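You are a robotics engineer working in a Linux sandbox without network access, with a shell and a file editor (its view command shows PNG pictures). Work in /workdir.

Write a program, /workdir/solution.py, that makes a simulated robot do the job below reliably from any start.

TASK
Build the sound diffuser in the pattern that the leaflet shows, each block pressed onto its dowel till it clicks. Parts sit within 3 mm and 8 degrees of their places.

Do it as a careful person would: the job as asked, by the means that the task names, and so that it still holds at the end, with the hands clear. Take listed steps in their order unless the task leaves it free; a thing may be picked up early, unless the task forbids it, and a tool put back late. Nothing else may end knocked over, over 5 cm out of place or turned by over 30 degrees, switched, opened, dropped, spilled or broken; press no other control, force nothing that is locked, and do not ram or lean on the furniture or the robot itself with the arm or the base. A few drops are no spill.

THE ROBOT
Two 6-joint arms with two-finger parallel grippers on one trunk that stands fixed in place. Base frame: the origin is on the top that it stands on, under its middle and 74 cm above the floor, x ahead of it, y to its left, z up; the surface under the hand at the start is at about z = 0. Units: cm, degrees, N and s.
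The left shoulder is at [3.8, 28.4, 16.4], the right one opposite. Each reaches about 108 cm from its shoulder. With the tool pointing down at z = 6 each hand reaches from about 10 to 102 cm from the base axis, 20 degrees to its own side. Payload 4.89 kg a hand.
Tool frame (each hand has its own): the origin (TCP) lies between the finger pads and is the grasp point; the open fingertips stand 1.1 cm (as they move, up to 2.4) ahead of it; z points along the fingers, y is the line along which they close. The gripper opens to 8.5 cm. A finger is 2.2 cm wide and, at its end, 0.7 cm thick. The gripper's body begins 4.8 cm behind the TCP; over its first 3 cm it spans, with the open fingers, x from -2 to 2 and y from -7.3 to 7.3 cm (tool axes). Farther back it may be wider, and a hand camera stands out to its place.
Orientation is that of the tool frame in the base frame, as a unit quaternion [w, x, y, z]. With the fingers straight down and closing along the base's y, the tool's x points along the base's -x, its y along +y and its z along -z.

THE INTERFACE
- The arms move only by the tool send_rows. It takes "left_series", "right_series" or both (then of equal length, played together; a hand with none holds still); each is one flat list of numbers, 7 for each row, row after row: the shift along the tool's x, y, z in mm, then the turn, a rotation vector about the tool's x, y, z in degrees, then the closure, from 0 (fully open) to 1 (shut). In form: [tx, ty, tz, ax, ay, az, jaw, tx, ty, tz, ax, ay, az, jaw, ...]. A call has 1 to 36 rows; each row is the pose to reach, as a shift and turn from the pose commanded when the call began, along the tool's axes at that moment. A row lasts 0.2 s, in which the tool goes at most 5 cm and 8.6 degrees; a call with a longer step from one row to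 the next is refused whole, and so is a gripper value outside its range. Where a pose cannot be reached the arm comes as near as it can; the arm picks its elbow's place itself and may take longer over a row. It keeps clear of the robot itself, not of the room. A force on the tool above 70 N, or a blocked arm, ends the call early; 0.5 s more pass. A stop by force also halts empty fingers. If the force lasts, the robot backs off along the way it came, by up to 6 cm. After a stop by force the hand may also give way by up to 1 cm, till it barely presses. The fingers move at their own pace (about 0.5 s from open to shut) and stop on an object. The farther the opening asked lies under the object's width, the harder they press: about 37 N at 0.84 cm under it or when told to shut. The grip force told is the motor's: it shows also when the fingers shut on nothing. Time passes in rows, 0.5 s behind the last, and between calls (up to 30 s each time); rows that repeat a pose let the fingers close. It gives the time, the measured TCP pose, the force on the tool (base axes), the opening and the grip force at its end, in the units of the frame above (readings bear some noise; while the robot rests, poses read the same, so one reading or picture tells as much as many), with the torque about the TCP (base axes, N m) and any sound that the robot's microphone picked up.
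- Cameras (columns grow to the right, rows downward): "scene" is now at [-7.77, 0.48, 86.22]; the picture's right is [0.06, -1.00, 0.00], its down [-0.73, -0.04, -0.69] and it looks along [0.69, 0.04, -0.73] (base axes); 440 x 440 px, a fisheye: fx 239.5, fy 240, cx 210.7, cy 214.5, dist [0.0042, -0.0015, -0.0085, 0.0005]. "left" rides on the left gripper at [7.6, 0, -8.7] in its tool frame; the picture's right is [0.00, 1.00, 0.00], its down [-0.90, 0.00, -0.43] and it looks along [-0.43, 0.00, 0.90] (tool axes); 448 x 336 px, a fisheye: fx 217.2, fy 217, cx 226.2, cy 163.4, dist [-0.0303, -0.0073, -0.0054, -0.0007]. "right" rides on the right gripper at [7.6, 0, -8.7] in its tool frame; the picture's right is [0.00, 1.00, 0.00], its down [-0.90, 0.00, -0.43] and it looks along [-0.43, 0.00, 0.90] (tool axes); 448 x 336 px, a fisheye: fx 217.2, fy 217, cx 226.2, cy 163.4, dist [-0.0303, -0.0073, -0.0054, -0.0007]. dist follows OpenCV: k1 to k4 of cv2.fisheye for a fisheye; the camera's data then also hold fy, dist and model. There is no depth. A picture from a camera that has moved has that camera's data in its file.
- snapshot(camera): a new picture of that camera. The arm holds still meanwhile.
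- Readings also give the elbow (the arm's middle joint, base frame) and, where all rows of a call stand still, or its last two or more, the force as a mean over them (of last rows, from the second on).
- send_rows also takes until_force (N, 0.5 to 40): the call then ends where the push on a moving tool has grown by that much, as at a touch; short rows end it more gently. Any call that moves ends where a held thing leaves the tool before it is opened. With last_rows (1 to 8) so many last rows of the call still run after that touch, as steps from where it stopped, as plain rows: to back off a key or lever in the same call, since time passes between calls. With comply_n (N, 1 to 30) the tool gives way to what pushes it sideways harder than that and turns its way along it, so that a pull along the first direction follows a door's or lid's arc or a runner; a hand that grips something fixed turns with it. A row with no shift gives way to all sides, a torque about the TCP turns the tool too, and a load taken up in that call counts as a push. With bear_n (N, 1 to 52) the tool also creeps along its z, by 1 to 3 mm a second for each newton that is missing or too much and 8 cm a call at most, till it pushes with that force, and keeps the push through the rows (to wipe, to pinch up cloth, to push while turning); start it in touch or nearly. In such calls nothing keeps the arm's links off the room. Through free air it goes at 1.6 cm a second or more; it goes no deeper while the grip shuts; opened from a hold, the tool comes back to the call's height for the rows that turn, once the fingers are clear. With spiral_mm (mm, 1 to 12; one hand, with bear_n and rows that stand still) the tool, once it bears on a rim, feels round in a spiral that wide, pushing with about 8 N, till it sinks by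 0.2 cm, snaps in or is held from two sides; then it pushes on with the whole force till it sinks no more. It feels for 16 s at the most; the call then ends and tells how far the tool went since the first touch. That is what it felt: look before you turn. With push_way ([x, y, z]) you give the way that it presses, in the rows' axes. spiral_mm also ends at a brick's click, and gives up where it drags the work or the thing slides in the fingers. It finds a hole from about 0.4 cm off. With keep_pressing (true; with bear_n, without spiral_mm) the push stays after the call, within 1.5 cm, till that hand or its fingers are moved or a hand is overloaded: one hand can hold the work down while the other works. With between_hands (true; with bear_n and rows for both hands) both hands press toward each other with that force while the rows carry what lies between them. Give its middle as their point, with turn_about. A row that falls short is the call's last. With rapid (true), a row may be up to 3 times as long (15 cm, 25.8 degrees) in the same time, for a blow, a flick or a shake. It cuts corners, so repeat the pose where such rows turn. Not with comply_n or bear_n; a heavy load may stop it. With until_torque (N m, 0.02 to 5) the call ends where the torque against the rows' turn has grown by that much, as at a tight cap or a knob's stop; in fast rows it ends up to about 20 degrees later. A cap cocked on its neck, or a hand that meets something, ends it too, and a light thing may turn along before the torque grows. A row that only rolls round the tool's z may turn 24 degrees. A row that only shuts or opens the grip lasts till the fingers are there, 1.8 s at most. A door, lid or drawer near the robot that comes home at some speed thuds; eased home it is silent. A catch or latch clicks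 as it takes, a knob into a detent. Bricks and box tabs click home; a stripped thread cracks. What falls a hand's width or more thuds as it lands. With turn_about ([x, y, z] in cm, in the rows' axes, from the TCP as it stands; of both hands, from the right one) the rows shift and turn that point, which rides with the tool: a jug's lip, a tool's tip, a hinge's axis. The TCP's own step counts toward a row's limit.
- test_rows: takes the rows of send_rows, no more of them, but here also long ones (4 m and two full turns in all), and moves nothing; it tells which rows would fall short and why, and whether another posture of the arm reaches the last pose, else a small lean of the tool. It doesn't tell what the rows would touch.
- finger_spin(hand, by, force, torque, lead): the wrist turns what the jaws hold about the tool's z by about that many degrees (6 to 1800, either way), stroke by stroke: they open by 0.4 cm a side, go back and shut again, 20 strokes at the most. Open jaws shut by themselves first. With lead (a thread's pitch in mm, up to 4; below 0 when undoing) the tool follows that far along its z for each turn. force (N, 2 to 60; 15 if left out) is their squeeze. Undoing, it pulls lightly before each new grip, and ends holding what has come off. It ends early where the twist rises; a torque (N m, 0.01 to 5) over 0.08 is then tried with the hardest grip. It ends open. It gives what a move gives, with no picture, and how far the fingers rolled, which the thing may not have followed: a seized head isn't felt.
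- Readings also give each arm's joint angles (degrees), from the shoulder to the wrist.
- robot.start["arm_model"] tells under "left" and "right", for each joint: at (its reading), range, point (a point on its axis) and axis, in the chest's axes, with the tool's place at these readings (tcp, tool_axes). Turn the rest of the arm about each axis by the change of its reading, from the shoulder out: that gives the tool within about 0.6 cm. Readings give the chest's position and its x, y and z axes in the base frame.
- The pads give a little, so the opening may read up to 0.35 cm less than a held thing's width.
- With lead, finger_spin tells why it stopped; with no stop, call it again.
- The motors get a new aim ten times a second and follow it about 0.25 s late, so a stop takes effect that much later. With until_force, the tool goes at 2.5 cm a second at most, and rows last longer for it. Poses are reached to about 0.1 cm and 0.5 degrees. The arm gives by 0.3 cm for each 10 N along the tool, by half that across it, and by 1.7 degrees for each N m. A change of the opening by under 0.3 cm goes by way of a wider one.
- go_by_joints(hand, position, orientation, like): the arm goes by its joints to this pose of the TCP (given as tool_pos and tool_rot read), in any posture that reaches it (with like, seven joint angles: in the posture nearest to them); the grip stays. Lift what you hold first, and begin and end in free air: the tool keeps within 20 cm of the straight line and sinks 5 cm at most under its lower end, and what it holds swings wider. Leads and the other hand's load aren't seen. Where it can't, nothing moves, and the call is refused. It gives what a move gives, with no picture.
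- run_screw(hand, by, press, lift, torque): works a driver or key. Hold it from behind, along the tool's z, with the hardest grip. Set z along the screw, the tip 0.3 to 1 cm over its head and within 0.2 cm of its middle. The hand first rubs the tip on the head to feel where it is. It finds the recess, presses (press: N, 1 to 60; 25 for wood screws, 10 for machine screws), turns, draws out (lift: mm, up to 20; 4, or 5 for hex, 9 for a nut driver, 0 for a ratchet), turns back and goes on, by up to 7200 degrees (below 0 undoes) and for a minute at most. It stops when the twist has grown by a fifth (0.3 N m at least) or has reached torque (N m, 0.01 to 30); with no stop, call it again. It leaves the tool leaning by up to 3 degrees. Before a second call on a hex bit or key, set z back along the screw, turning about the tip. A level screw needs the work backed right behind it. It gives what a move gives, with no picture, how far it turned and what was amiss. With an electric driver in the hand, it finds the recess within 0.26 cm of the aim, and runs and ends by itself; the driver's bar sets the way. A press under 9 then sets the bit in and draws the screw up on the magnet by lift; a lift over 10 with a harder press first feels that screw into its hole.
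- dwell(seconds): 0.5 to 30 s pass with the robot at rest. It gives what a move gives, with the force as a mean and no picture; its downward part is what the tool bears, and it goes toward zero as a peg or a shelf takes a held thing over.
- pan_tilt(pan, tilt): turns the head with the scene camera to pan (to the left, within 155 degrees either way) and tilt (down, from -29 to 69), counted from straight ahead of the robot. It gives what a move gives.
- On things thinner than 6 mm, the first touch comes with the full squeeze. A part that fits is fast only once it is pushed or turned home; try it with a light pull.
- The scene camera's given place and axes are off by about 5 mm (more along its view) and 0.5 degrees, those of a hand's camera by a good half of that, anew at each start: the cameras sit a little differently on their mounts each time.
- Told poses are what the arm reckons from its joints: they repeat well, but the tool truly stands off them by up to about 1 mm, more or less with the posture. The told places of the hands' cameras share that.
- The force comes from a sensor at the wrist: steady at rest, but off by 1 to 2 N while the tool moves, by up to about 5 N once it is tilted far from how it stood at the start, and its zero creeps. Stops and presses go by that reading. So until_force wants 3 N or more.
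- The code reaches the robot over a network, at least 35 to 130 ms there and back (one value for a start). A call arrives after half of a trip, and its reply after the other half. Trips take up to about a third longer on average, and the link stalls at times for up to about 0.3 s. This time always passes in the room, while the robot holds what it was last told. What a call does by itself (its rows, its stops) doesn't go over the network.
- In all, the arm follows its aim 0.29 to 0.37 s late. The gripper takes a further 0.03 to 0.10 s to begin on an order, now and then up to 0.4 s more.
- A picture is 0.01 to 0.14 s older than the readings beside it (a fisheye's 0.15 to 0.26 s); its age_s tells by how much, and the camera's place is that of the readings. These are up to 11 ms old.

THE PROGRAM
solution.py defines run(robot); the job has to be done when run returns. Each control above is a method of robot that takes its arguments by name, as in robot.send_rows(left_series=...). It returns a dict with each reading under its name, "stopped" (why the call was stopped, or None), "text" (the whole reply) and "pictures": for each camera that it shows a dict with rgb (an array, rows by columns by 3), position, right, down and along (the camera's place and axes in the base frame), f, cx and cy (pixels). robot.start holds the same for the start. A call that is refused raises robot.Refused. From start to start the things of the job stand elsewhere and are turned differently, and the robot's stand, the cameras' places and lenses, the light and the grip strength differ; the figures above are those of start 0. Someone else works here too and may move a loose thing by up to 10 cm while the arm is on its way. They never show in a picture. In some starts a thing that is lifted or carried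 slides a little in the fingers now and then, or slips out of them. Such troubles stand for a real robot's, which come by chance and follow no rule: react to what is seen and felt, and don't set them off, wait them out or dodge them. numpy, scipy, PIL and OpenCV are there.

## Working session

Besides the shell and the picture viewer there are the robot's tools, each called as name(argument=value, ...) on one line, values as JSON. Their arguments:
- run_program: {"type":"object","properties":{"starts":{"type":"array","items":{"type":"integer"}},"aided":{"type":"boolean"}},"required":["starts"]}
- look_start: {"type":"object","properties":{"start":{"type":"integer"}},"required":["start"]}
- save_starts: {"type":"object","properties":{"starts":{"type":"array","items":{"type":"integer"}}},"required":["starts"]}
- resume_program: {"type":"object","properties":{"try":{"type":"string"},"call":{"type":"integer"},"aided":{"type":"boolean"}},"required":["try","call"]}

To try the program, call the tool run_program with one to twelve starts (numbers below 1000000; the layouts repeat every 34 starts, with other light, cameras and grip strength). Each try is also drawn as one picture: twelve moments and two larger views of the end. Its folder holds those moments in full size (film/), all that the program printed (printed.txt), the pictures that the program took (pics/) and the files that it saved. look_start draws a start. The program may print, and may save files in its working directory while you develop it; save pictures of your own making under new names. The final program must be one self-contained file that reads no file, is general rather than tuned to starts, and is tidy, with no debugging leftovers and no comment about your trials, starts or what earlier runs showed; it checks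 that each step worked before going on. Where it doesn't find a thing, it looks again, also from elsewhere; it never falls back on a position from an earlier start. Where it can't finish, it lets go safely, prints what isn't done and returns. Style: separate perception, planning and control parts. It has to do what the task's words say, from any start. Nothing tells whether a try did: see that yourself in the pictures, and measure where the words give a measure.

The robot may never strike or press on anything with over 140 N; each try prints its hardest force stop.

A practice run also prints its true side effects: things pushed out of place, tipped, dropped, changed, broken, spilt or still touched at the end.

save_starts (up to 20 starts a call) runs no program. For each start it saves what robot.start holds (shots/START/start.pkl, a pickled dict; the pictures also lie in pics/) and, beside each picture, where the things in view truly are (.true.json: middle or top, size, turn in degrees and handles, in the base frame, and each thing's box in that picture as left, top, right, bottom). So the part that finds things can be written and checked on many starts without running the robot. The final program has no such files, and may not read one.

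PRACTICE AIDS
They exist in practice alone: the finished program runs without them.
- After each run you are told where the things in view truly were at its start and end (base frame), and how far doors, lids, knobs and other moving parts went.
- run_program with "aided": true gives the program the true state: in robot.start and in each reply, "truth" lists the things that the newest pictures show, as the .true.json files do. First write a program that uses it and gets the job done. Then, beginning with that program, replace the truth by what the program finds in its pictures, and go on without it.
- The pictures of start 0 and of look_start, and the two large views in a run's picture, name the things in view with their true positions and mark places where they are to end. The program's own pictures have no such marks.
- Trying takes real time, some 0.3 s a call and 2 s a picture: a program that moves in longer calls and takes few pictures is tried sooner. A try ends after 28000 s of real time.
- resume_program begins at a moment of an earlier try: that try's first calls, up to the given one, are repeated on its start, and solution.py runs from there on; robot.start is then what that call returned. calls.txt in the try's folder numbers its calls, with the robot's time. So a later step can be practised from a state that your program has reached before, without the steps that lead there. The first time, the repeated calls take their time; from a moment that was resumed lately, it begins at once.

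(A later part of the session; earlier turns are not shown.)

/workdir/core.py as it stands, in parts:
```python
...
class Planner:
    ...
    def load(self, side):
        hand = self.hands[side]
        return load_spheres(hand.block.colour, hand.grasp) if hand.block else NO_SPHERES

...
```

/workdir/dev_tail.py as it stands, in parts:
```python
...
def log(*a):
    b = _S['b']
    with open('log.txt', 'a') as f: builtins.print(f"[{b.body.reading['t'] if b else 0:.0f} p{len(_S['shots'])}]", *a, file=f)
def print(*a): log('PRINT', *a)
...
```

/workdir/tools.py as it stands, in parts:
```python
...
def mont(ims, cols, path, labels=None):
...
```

```bash
cd /workdir && L=runs/009_start0/log.txt; grep -B1 -E "send.*held thing" $L | grep -v '^--' | sed 's/array//g; s/np.float64//g' | cut -c1-135; python3 - <<'E'
import re
L=open('/workdir/runs/009_start0/log.txt').read().split('\n'); last=''; n=0
for l in L:
    if '] pick' in l: last=l
    m=re.search(r'held (\w+) (\S+) (\d+) \[(.*?)\] \[(.*?)\]',l)
    if m:
        p=list(map(float,m[4].split())); r=list(map(float,m[5].split())); n+=1
        if max(map(abs,p))>0.35 or abs(r[1])>3 or float(m[2])<.6: print(l[:90],'|',last[-32:])
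print(n, sum('until_force\': 4}' in l for l in L))
E
grep -n -A3 -B6 "held thing" runs/009_start0/calls.txt | head -24 | cut -c1-200
```

```text
[233 p40] pick ('right', 'black[ 22.48 -16.2    6.35] t0 s0.90', 7.4, 'tilt', 0, 'pitch', 0) 6.5s
[250 p40]   send r {} p [22.53, -16.24, 21.99] F [0.2, 0.7, -0.1] w 0.0 stopped in row 7 (right hand): the held thing left the tool; No
[1358 p126] pick ('left', 'black[36.01 29.45  6.35] t0 s0.90', 7.4, 'tilt', 0, 'pitch', 0) 5.3s
[1375 p126]   send l {} p [35.95, 29.38, 22.06] F [-0.3, 0.4, 0.3] w 0.0 stopped in row 7 (left hand): the held thing left the tool;  N
[1720 p158] set_down (([41.01, 41.97,  3.8 ]), 1) 0.1s
[1724 p158]   send l {} p [40.96, 41.96, 6.8] F [-0.9, 0.3, 0.4] w 0.0 stopped in row 9 (left hand): the held thing left the tool;  Non
[1989 p183] pick ('left', 'blue[63.39 41.81  4.  ] t0 s0.97', 7.4, 'tilt', 0, 'pitch', 0) 4.8s
[2005 p183]   send l {} p [63.36, 41.88, 18.47] F [-0.6, 0.4, -0.5] w 0.0 stopped in row 7 (left hand): the held thing left the tool;  
[2062 p190] pick ('left', 'blue[63.5  41.97  4.  ] t0 s0.96', 7.4, 'tilt', 0, 'pitch', 0) 4.7s
[2078 p190]   send l {} p [63.48, 42.03, 18.5] F [-0.4, 0.9, -0.4] w 0.0 stopped in row 7 (left hand): the held thing left the tool;  t
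[2101 p194] pick ('left', 'blue[63.47 41.76  4.  ] t0 s0.97', 7.4, 'tilt', 0, 'pitch', 0) 4.8s
[2116 p194]   send l {} p [63.45, 41.77, 18.17] F [-0.3, 0.6, 0.2] w 0.0 stopped in row 7 (left hand): the held thing left the tool;  N
[2148 p199] pick ('left', 'blue[58.8  44.59  2.25] t90 s0.90', 7.4, 'tilt', 0, 'pitch', 90) 4.6s
[2164 p199]   send l {} p [58.79, 44.52, 14.44] F [-0.9, 0.4, 0.5] w 0.0 stopped in row 7 (left hand): the held thing left the tool;  N
[2457 p227] pick ('left', 'black[36.07 27.    3.35] t90 s0.99', 7.4, 'tilt', 0, 'pitch', 90) 4.0s
[2472 p227]   send l {} p [36.11, 27.03, 15.61] F [-0.8, 0.8, 0.5] w 0.0 stopped in row 7 (left hand): the held thing left the tool;  N
[2572 p238] pick ('left', 'black[35.95 26.9   3.35] t90 s0.97', 7.4, 'tilt', 0, 'pitch', 90) 4.9s
[2588 p238]   send l {} p [35.89, 26.87, 15.64] F [-0.5, -0.3, 0.0] w 0.0 stopped in row 7 (left hand): the held thing left the tool;  
[3403 p312] pick ('left', 'blue[56.05 34.45  2.25] t90 s1.02', 7.4, 'tilt', 0, 'pitch', 90) 2.0s
[3415 p312]   send l {} p [56.03, 34.41, 13.67] F [-1.8, 0.1, -0.3] w 0.0 stopped in row 7 (left hand): the held thing left the tool;  
[3533 p326] pick ('left', 'blue[55.97 34.36  2.25] t90 s0.86', 7.4, 'tilt', 0, 'pitch', 90) 2.3s
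[3546 p326]   send l {} p [55.93, 34.33, 14.5] F [-1.3, 0.8, 0.2] w 0.0 stopped in row 7 (left hand): the held thing left the tool;  No
[1096 p106]   held black 0.99 105 [ 0.18  0.08 -0.44] [ 0.08  0.67 -0.11] | 7.4, 'tilt', 0, 'pitch', 0) 5.2s
[1757 p163]   held cream 0.69 62 [-0.01  0.01 -0.7 ] [-0.02  3.79  0.02] | 7.4, 'tilt', 0, 'pitch', 0) 1.0s
[1760 p164]   held cream 0.91 64 [-0.03  0.   -0.13] [-0.12 -4.05  0.11] | 7.4, 'tilt', 0, 'pitch', 0) 1.0s
[2809 p258]   held cream 0.74 64 [ 0.    0.08 -0.99] [ 0.03 -2.98 -0.12] | 7.4, 'tilt', 0, 'pitch', 0) 3.8s
[3081 p281]   held cream 0.89 65 [ 0.05  0.01 -1.01] [ 0.33  3.1  -0.33] | 7.4, 'tilt', 0, 'pitch', 0) 4.0s
[3089 p282]   held cream 0.71 64 [-0.08  0.06 -0.43] [-0.03  7.26 -0.08] | 7.4, 'tilt', 0, 'pitch', 0) 4.0s
[3098 p283]   held cream 0.71 63 [ 0.04 -0.03 -0.09] [-0.07 -8.67  0.18] | 7.4, 'tilt', 0, 'pitch', 0) 4.0s
[3460 p319]   held blue 0.98 89 [ 0.59 -0.    0.02] [ 0.19 -0.29  0.01] | .4, 'tilt', 0, 'pitch', 90) 1.9s
[3756 p347]   held cream 0.93 62 [-0.03  0.02 -0.38] [ 0.   -0.78 -0.07] | 7.4, 'tilt', 0, 'pitch', 0) 2.2s
[3820 p352]   held black 0.94 102 [ 0.06  0.01 -0.36] [-0.13  0.28 -0.07] | 7.4, 'tilt', 0, 'pitch', 0) 2.3s
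200 97
```

```bash
cd /workdir && head -3 runs/009_start0/calls.txt | cut -c1-200; awk '{ if ($0 ~ /2[345][0-9]\./) print }' runs/009_start0/calls.txt | sed -n 1,22p | cut -c1-200; ls runs/009_start0/film | head -3; python3 - <<'E'
import pickle,cv2,numpy as np,tools
D=pickle.load(open('runs/009_start0/dev.pkl','rb'))['shots']
ids=[39,40,41,182,183,189,190,193,194,198,280,281]
tools.mont([cv2.imdecode(D[i]['png'],1) for i in ids],4,'v/a.png',ids)
E
```

```text
1 1.6 s send_rows
2 3.1 s send_rows
3 5.2 s send_rows
121 232.8 s send_rows
122 232.9 s snapshot
123 240.8 s send_rows
124 241.9 s send_rows
125 245.8 s send_rows
126 247.8 s send_rows
127 250.0 s send_rows
128 250.9 s send_rows
129 252.4 s send_rows
130 254.2 s send_rows
131 254.3 s snapshot
132 257.9 s send_rows
542 1230.9 s send_rows
543 1232.0 s send_rows
544 1240.3 s send_rows
545 1240.3 s snapshot
546 1247.2 s send_rows
547 1248.3 s send_rows
548 1252.4 s send_rows
549 1254.2 s send_rows
550 1256.3 s send_rows
551 1256.4 s snapshot
00_0s.png
01_73s.png
02_178s.png
```

View /workdir/v/a.png

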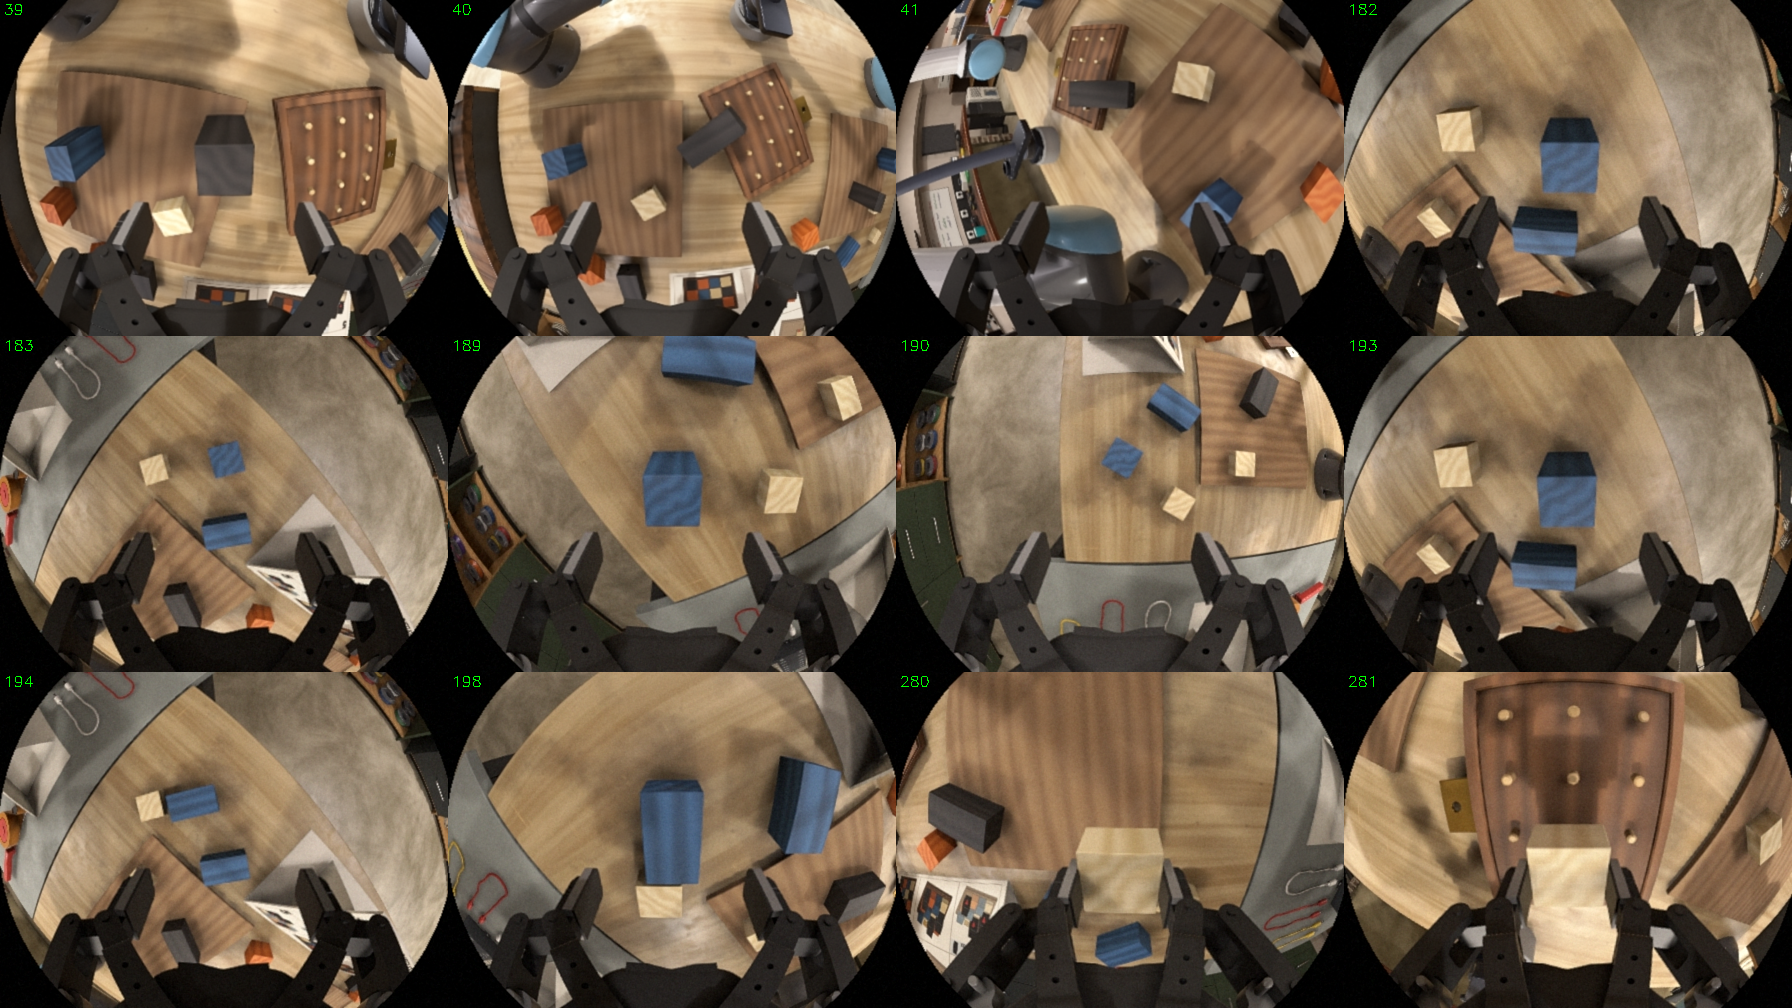

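```bash
cd /workdir && wc -l parts/* && cat mk.sh dev.sh
```

```text
    13 parts/p0_head.py
   151 parts/p1_geometry.py
   136 parts/p2_robot.py
   105 parts/p3_world.py
   318 parts/p4a_views.py
   336 parts/p4b_finders.py
   428 parts/p5_planning.py
   134 parts/p6_control.py
   469 parts/p7_task.py
  2090 total
cat parts/p0_head.py parts/p1_geometry.py parts/p2_robot.py parts/p3_world.py parts/p4a_views.py parts/p4b_finders.py $(ls parts/p5*.py parts/p6*.py parts/p7*.py 2>/dev/null) > core.py
sh mk.sh; cat core.py dev_tail.py > solution.py; python3 -m py_compile solution.py
```

```bash
cd /workdir && cat parts/p0_head.py parts/p1_geometry.py parts/p2_robot.py parts/p3_world.py
```

```text
"""Builds the sound diffuser: twelve blocks go onto the dowels of the frame, as the leaflet shows.

Parts: geometry, the robot's model, the world model, perception, planning, control, and the job itself.
Units are cm, degrees and N, in the base frame.
"""
import functools
from dataclasses import dataclass

import cv2
import numpy as np
from scipy import ndimage
from scipy.spatial.transform import Rotation

# ======================================================================================
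# Geometry
# ======================================================================================
X, Y, Z = np.eye(3)
DOWN = np.diag([-1.0, 1.0, -1.0])  # tool axes with the fingers straight down


def unit(v):
    v = np.asarray(v, float)
    return v / (np.linalg.norm(v, axis=-1, keepdims=True) + 1e-12)


def turn(axis, degrees):
    """Rotation matrix about an axis."""
    return Rotation.from_rotvec(unit(axis) * np.radians(degrees)).as_matrix()


def rotvec(R):
    """Rotation vector of a matrix, in degrees."""
    return Rotation.from_matrix(R).as_rotvec(degrees=True)


def wrap(degrees, period=360.0):
    return (degrees + period / 2) % period - period / 2


def heading(v):
    return float(np.degrees(np.arctan2(v[1], v[0])))


def angle_between(a, b):
    return float(np.degrees(np.arccos(np.clip(unit(a) @ unit(b), -1, 1))))


def pose(R=np.eye(3), p=(0, 0, 0)):
    """A pose is a 4 x 4 matrix."""
    T = np.eye(4)
    T[:3, :3], T[:3, 3] = R, p
    return T


def flat_pose(x, y, yaw, z=0.0):
    return pose(turn(Z, yaw), (x, y, z))


def inverse(T):
    return pose(T[:3, :3].T, -T[:3, :3].T @ T[:3, 3])


def shifted(T, by):
    return pose(T[:3, :3], T[:3, 3] + by)


def apply(T, points):
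    return np.asarray(points, float) @ T[:3, :3].T + T[:3, 3]


def gap(A, B):
    """Distance (cm) and angle (degrees) between two poses."""
    return np.linalg.norm(A[:3, 3] - B[:3, 3]), np.linalg.norm(rotvec(A[:3, :3].T @ B[:3, :3]))


def blend(A, B, s):
    """The pose a share s of the straight way from A to B."""
    step = Rotation.from_rotvec(s * rotvec(A[:3, :3].T @ B[:3, :3]), degrees=True).as_matrix()
    return pose(A[:3, :3] @ step, A[:3, 3] + s * (B[:3, 3] - A[:3, 3]))


def straight(A, B, cm=1.5, degrees=5.0):
    """Poses on the straight way from A to B, without A."""
    distance, angle = gap(A, B)
    n = max(1, int(np.ceil(max(distance / cm, angle / degrees))))
    return [blend(A, B, (i + 1) / n) for i in range(n)]


def grid(*axes):
    """All combinations of the given values, one for each row."""
    return np.stack(np.meshgrid(*axes, indexing="ij"), -1).reshape(-1, len(axes)).astype(float)


def compass(n):
    """n level unit vectors, evenly spread."""
    angles = np.arange(n) * 2 * np.pi / n
    return np.stack([np.cos(angles), np.sin(angles), 0 * angles], -1)


def turn_onto(a, b):
    """The least rotation that takes the direction a to b."""
    return turn(np.cross(a, b) + 1e-9 * X, angle_between(a, b))


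CORNERS = grid([-1, 1], [-1, 1], [-1, 1])


class Box:
    def __init__(self, T, size):
        self.T, self.half = T, np.asarray(size, float) / 2

    @staticmethod
    def between(low, high):
        return Box(pose(p=np.add(low, high) / 2), np.subtract(high, low))

    @property
    def centre(self):
        return self.T[:3, 3]

    def corners(self):
        return apply(self.T, CORNERS * self.half)

    def distance(self, points):
        """Signed distance of points from the surface."""
        d = np.abs((points - self.centre) @ self.T[:3, :3]) - self.half
        return np.linalg.norm(np.maximum(d, 0), axis=-1) + np.minimum(d.max(-1), 0)

    def hides(self, eye, points, grow=0.0):
        """Whether the box stands between the eye and each point."""
        R = self.T[:3, :3]
        origin, way = (eye - self.centre) @ R, (points - eye) @ R
        way = np.where(np.abs(way) < 1e-9, 1e-9, way)
        a, b = (-self.half - grow - origin) / way, (self.half + grow - origin) / way
        enter, leave = np.minimum(a, b).max(-1), np.maximum(a, b).min(-1)
        return (enter < leave) & (leave > 0) & (enter < 1)


def bead(a, b, radius, spacing=None):
    """Spheres (x, y, z, r) along a segment; a and b may be stacks of points."""
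    a, b = np.asarray(a, float), np.asarray(b, float)
    length = np.linalg.norm(b - a, axis=-1).max()
    s = np.linspace(0, 1, int(np.ceil(length / (spacing or radius) - 1e-6)) + 1)[:, None]
    centres = a[..., None, :] + s * (b - a)[..., None, :]
    return np.concatenate([centres, np.full(centres.shape[:-1] + (1,), radius)], -1)


def grown(spheres, by):
    return spheres + (0, 0, 0, by)


def sphere_gap(a, b):
    """Least gap between two sets of spheres, or between those of two stacks."""
    squares = ((a[..., :3] ** 2).sum(-1)[..., :, None] + (b[..., :3] ** 2).sum(-1)[..., None, :]
               - 2 * a[..., :3] @ np.swapaxes(b[..., :3], -1, -2))
    return (np.sqrt(np.abs(squares)) - a[..., :, None, 3] - b[..., None, :, 3]).min((-1, -2))


def moved_spheres(T, spheres):
    """Spheres carried by a pose, or by each of a stack of poses."""
    centres = spheres[:, :3] @ np.swapaxes(T[..., :3, :3], -1, -2) + T[..., None, :3, 3]
    radii = np.broadcast_to(spheres[:, 3:], centres.shape[:-1] + (1,))
    return np.concatenate([centres, radii], -1)


# ======================================================================================
# The robot's shape and kinematics
# ======================================================================================
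SIDES = {"left": 1.0, "right": -1.0}
CAMERA_AT = np.array([7.6, 0.0, -8.7])  # in the tool frame
FULL_OPENING = 8.5


def tip_lead(opening):
    """How far the fingertips stand ahead of the TCP; the fingers swing on 5.7 cm links."""
    return 1.1 + np.sqrt(5.715 ** 2 - (3.76 - (FULL_OPENING - opening) / 2) ** 2) - 4.3


@functools.lru_cache(maxsize=None)
def gripper_spheres(opening):
    """Spheres that cover the gripper and its camera, in the tool frame: (pads), (all else)."""
    half, tip = opening / 2, tip_lead(opening)
    crank = (5.5 + 0.1 * opening, -5.7 - 0.3 * opening)
    pads, rest = [], [bead((0, 0, -13.5), (0, 0, -16), 4.0), bead((4.5, 0, -11.5), (6.5, 0, -10.7), 0.9),
                      [(8.15, 0, -9.9, 2.0)]]
    for s in (-1, 1):
        for x in (-0.7, 0, 0.7):
            pads.append(bead((x, s * (half + 0.4), tip - 0.4), (x, s * (half + 0.55), tip - 3.6), 0.42, 0.8))
        for x in (-1, 1):
            rest.append(bead((0.6 * x, s * (half + 1.0), tip - 4.4), (0.6 * x, s * (half + 2.1), tip - 5.0), 0.85, 1.3))
            rest.append(bead((0.6 * x, s * (half + 2.1), tip - 6.2), (0.6 * x, s * crank[0], crank[1]), 0.9, 1.5))
            rest.append(bead((1.3 * x, s * (half + 0.7), tip - 4.7), (1.3 * x, s * 1.3, -7.6), 0.7, 1.5))
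        rest.append([(0, s * 1.0, -6.3, 1.5), (0, s * 2.4, -8.2, 1.9), (0, s * 4.5, -8.2, 1.2)])
    ring = np.radians(np.arange(0, 360, 45))
    rest.append(np.stack([2.5 * np.cos(ring), 2.5 * np.sin(ring), 0 * ring - 11, 0 * ring + 1.5], -1))
    return np.concatenate(pads), np.concatenate(rest)


MAST = np.concatenate([bead((0, 0, 1), (0, 0, 6), 5.3), bead((-3, 0, 13), (4, 0, 13), 3.8),
                       bead((0, 0, 18), (-8, 0, 78), 2.2, 3.0)])


class Arm:
    """Closed-form kinematics of one arm, with the elbow up and the wrist bent down."""

    def __init__(self, side, start):
        model = start["arm_model"][side]
        point, axis = np.array(model["point"]), np.array(model["axis"])
        self.sign = SIDES[side]
        self.base = point[0] + start["chest position"]
        inward = -self.sign * unit(axis[1])
        self.shoulder_offset = (point[1] - point[0]) @ inward
        self.elbow_offset = (point[3] - point[0]) @ inward
        self.wrist_offset = (point[5] - point[0]) @ inward
        self.upper = np.linalg.norm(np.cross(point[3] - point[1], inward))
        self.fore = np.linalg.norm(point[4] - point[3])
        self.knuckle = abs((point[6] - point[5]) @ unit(axis[5]))
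        self.hand = abs((np.array(model["tcp"]) - point[5]) @ unit(axis[6]))
        self.limits = np.delete(np.array(model["range"], float), 2, axis=0)
        self.foot = np.concatenate([bead(self.base - 15 * Z, self.base - 14 * Z, 7.6), bead(self.base - 10 * Z, self.base + 2 * Z, 6.0, 3)])

    def _axes(self, q):
        """Unit vectors along the links for joint angles q (n x 6, degrees)."""
        q = np.radians(q)
        yaw = -self.sign * q[:, 0]
        out = np.stack([np.cos(yaw), np.sin(yaw), 0 * yaw], -1)
        inward = self.sign * np.cross(out, Z)

        def leaning(a):
            return np.sin(a)[:, None] * out + np.cos(a)[:, None] * Z

        pitch = q[:, 1] + q[:, 2] - q[:, 3] + np.pi / 2
        along = np.sin(q[:, 4:5]) * leaning(pitch + np.pi / 2) + np.cos(q[:, 4:5]) * inward
        return inward, leaning(q[:, 1]), leaning(q[:, 1] + q[:, 2]), leaning(pitch), along

    def forward(self, q):
        """Tool poses (n x 4 x 4) for joint angles (n x 6)."""
        inward, upper, fore, knuckle, along = self._axes(q)
        roll = np.radians(self.sign * q[:, 5:6])
        x = -np.cos(roll) * knuckle + np.sin(roll) * np.cross(along, knuckle)
        T = np.tile(np.eye(4), (len(q), 1, 1))
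        T[:, :3, 0], T[:, :3, 1], T[:, :3, 2] = x, np.cross(along, x), along
        T[:, :3, 3] = (self.base + self.wrist_offset * inward + self.upper * upper + self.fore * fore
                       + self.knuckle * knuckle + self.hand * along)
        return T

    def inverse(self, T):
        """Joint angles for tool poses, and the degrees left to the nearest limit (below 0: out of reach)."""
        T = np.asarray(T).reshape(-1, 4, 4)
        along = T[:, :3, 2]
        wrist = T[:, :3, 3] - self.hand * along - self.base
        radius = np.hypot(wrist[:, 0], wrist[:, 1])
        swing = np.arcsin(np.clip(self.wrist_offset / (radius + 1e-9), -1, 1))
        yaw = np.arctan2(wrist[:, 1], wrist[:, 0]) + self.sign * swing
        out = np.stack([np.cos(yaw), np.sin(yaw), 0 * yaw], -1)
        inward = self.sign * np.cross(out, Z)
        bend = np.arccos(np.clip((along * inward).sum(-1), -1, 1))
        pitch = np.arctan2(-along[:, 2], (along * out).sum(-1))
        knuckle = np.sin(pitch)[:, None] * out + np.cos(pitch)[:, None] * Z
        goal = wrist - self.knuckle * knuckle
        r, h = (goal * out).sum(-1), goal[:, 2]
        cosine = (r * r + h * h - self.upper ** 2 - self.fore ** 2) / (2 * self.upper * self.fore)
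        elbow = np.arccos(np.clip(cosine, -1, 1))
        shoulder = np.arctan2(r, h) - np.arctan2(self.fore * np.sin(elbow), self.upper + self.fore * np.cos(elbow))
        x = T[:, :3, 0]
        roll = self.sign * np.arctan2((x * np.cross(along, knuckle)).sum(-1), -(x * knuckle).sum(-1))
        q = np.degrees(np.stack([-self.sign * yaw, shoulder, elbow, shoulder + elbow - pitch + np.pi / 2, bend, roll], -1))
        spare = np.minimum(q - self.limits[:, 0], self.limits[:, 1] - q).min(-1)
        singular = np.stack([80 - np.degrees(swing), q[:, 2] - 12, 72 - np.abs(q[:, 4] - 90)]).min(0)
        return q, np.minimum(spare, singular)

    def links(self, q):
        """Spheres that cover the links: (shoulder housing), (upper arm), (forearm), (wrist)."""
        inward, upper, fore, knuckle, along = self._axes(q)
        base = np.tile(self.base, (len(q), 1))
        shoulder = base + self.shoulder_offset * inward
        top = shoulder + self.upper * upper
        elbow = base + self.elbow_offset * inward + self.upper * upper
        wrist = elbow + self.fore * fore
        cross = wrist + (self.wrist_offset - self.elbow_offset) * inward
        hub = cross + self.knuckle * knuckle
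        groups = ([bead(base + 4 * inward, shoulder + 2.3 * inward, 6.2, 3), bead(shoulder - 3 * Z, shoulder - 4.5 * Z, 4.2)],
                  [bead(shoulder + 8 * upper, top, 5.2, 4), bead(elbow + inward, top + 1.5 * inward, 6.2, 4)],
                  [bead(elbow, wrist, 3.9, 4)],
                  [bead(wrist - 2 * inward, cross, 4.3, 3), bead(cross - 2 * knuckle, hub, 4.3, 3),
                   bead(hub - 2 * along, hub + 8 * along, 4.3, 3)])
        return [np.concatenate(group, 1) for group in groups]

    def spheres(self, poses, opening):
        """Spheres that cover all that moves of the arm, for each of the tool's poses."""
        poses = np.reshape(poses, (-1, 4, 4))
        hand = moved_spheres(poses, np.concatenate(gripper_spheres(round(opening, 1))))
        return np.concatenate(self.links(self.inverse(poses)[0]) + [hand], 1)


@dataclass
class Hand:
    T: np.ndarray  # the commanded pose
    opening: float = FULL_OPENING
    block: object = None  # what it holds
    grasp: np.ndarray = None  # the tool's pose in that block's axes
# ======================================================================================
# The things of the job
# ======================================================================================
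WIDTH = 4.5
HEIGHTS = {"cream": 3.0, "orange": 5.5, "blue": 8.0, "black": 10.5}  # in the order of the leaflet's steps
COLOURS = list(HEIGHTS)
EACH = 3  # blocks of each colour
CELLS = [(row, column) for row in range(3) for column in range(4)]  # row 0 lies at the hanger
PITCH, PLATE_TOP, RIM_TOP = 4.7, 2.0, 2.3
DOWEL_RADIUS, DOWEL_EDGE, DOWEL_TOP = 0.39, 2.95, 3.2  # a chamfer lies between its edge and its top
FRAME_SIZE = (21.2, 16.5, RIM_TOP)
HANGER = Box(pose(p=(0, 9.8, 1.0)), (4.8, 3.1, 2.0))  # in the frame's own axes
BOARD_SIZE = (31.0, 28.0, 1.1)
SHEET_SIZE, SHEET_SLOPE = (42.0, 31.2), 58.0
CHART_AT, CHART_PITCH = (13.0, 5.9), 2.5  # the view from above, on the sheet
DESK_WIDTH = 117.0


def block_size(colour):
    return WIDTH, WIDTH, HEIGHTS[colour]


def cell_offset(cell):
    """Place of a cell from the middle of the grid, in pitches."""
    return np.array([cell[1] - 1.5, 1.0 - cell[0]])


def seat(cell, colour):
    """Pose of a block that sits home on its dowel, in the frame's own axes."""
    return pose(p=(*PITCH * cell_offset(cell), PLATE_TOP + HEIGHTS[colour] / 2))


class Block(Box):
    """A loose block. Once `ends_known`, its hole lies at its own -z end."""

    def __init__(self, colour, T, support=1.0, views=()):
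        super().__init__(T, block_size(colour))
        self.colour, self.support, self.views = colour, support, list(views)
        self.ends_known = self.ends_sought = self.examined = False
        self.moves = 0  # how often the robot has set it down

    def turn_ends(self):
        self.T = self.T @ pose(turn(X, 180))

    def turns_left(self):
        """Quarter turns that bring the hole down: 0 standing, 1 lying, 2 on its head."""
        return int(np.round(angle_between(self.T[:3, 2], Z) / 90))


class World:
    def __init__(self):
        self.frame = None  # pose of the middle of the dowel grid; +y points to the hanger
        self.sheet = None  # pose of the middle of the leaflet's lower edge; z is the sheet's normal
        self.desk = None  # y of the desk's right and left edges
        self.boards, self.loose = [], []
        self.pattern, self.placed = {}, {}  # cell: colour

    def due(self):
        """The colour of the leaflet's step that is next; None when all are done."""
        return next((colour for colour in COLOURS if list(self.placed.values()).count(colour) < EACH), None)

    def free_cells(self, colour):
        return [cell for cell in CELLS if self.pattern[cell] == colour and cell not in self.placed]

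    def on_desk(self, points, inset):
        right, left = self.desk or (-99, 99)
        return (points[..., 1] > right + inset) & (points[..., 1] < left + 6 - inset)

    def placed_boxes(self, frame=None):
        frame = self.frame if frame is None else frame
        return [Box(frame @ seat(cell, colour), block_size(colour)) for cell, colour in self.placed.items()]

    def frame_boxes(self):
        if self.frame is None:
            return []
        inside = (3 * PITCH + 2 * DOWEL_RADIUS, 2 * PITCH + 2 * DOWEL_RADIUS, DOWEL_TOP)
        return [Box(self.frame @ pose(p=(0, 0, RIM_TOP / 2)), FRAME_SIZE),
                Box(self.frame @ HANGER.T, 2 * HANGER.half),
                Box(self.frame @ pose(p=(0, 0, DOWEL_TOP / 2)), inside)]

    def leaflet_boxes(self):
        """The leaning sheet, and the stand behind it."""
        if self.sheet is None:
            return []
        width, length = SHEET_SIZE
        upright = self.sheet @ pose(turn(X, -SHEET_SLOPE))
        return [Box(self.sheet @ pose(p=(0, length / 2, -0.5)), (width, length, 1.0)),
                Box(upright @ pose(p=(0, 12.5, 4)), (width, 15, 8)), Box(upright @ pose(p=(0, 16.5, 9)), (width, 8, 18))]

    def keep_out(self):
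        """The neighbouring benches with what stands on them, and wherever the leaflet may be till it is found."""
        right, left = self.desk or (-50, 42)
        zones = [((-20, -150, 0), (100, right, 12.5)), ((-20, -150, 0), (100, right - 5, 31)),
                 ((-20, left + 8, 0), (100, 150, 7)), ((-20, left + 12, 0), (100, 150, 28))]
        if self.sheet is None:
            zones.append(((44, -45, 0), (100, 45, 27)))
        return [Box.between(*zone) for zone in zones]

    def standing_boxes(self):
        """All but the loose blocks."""
        return self.frame_boxes() + self.placed_boxes() + self.leaflet_boxes() + self.boards + self.keep_out()

    def screens(self, but=None):
        """What may hide something from a camera."""
        return [block for block in self.loose if block is not but] + self.placed_boxes() + self.leaflet_boxes()[:1]
```

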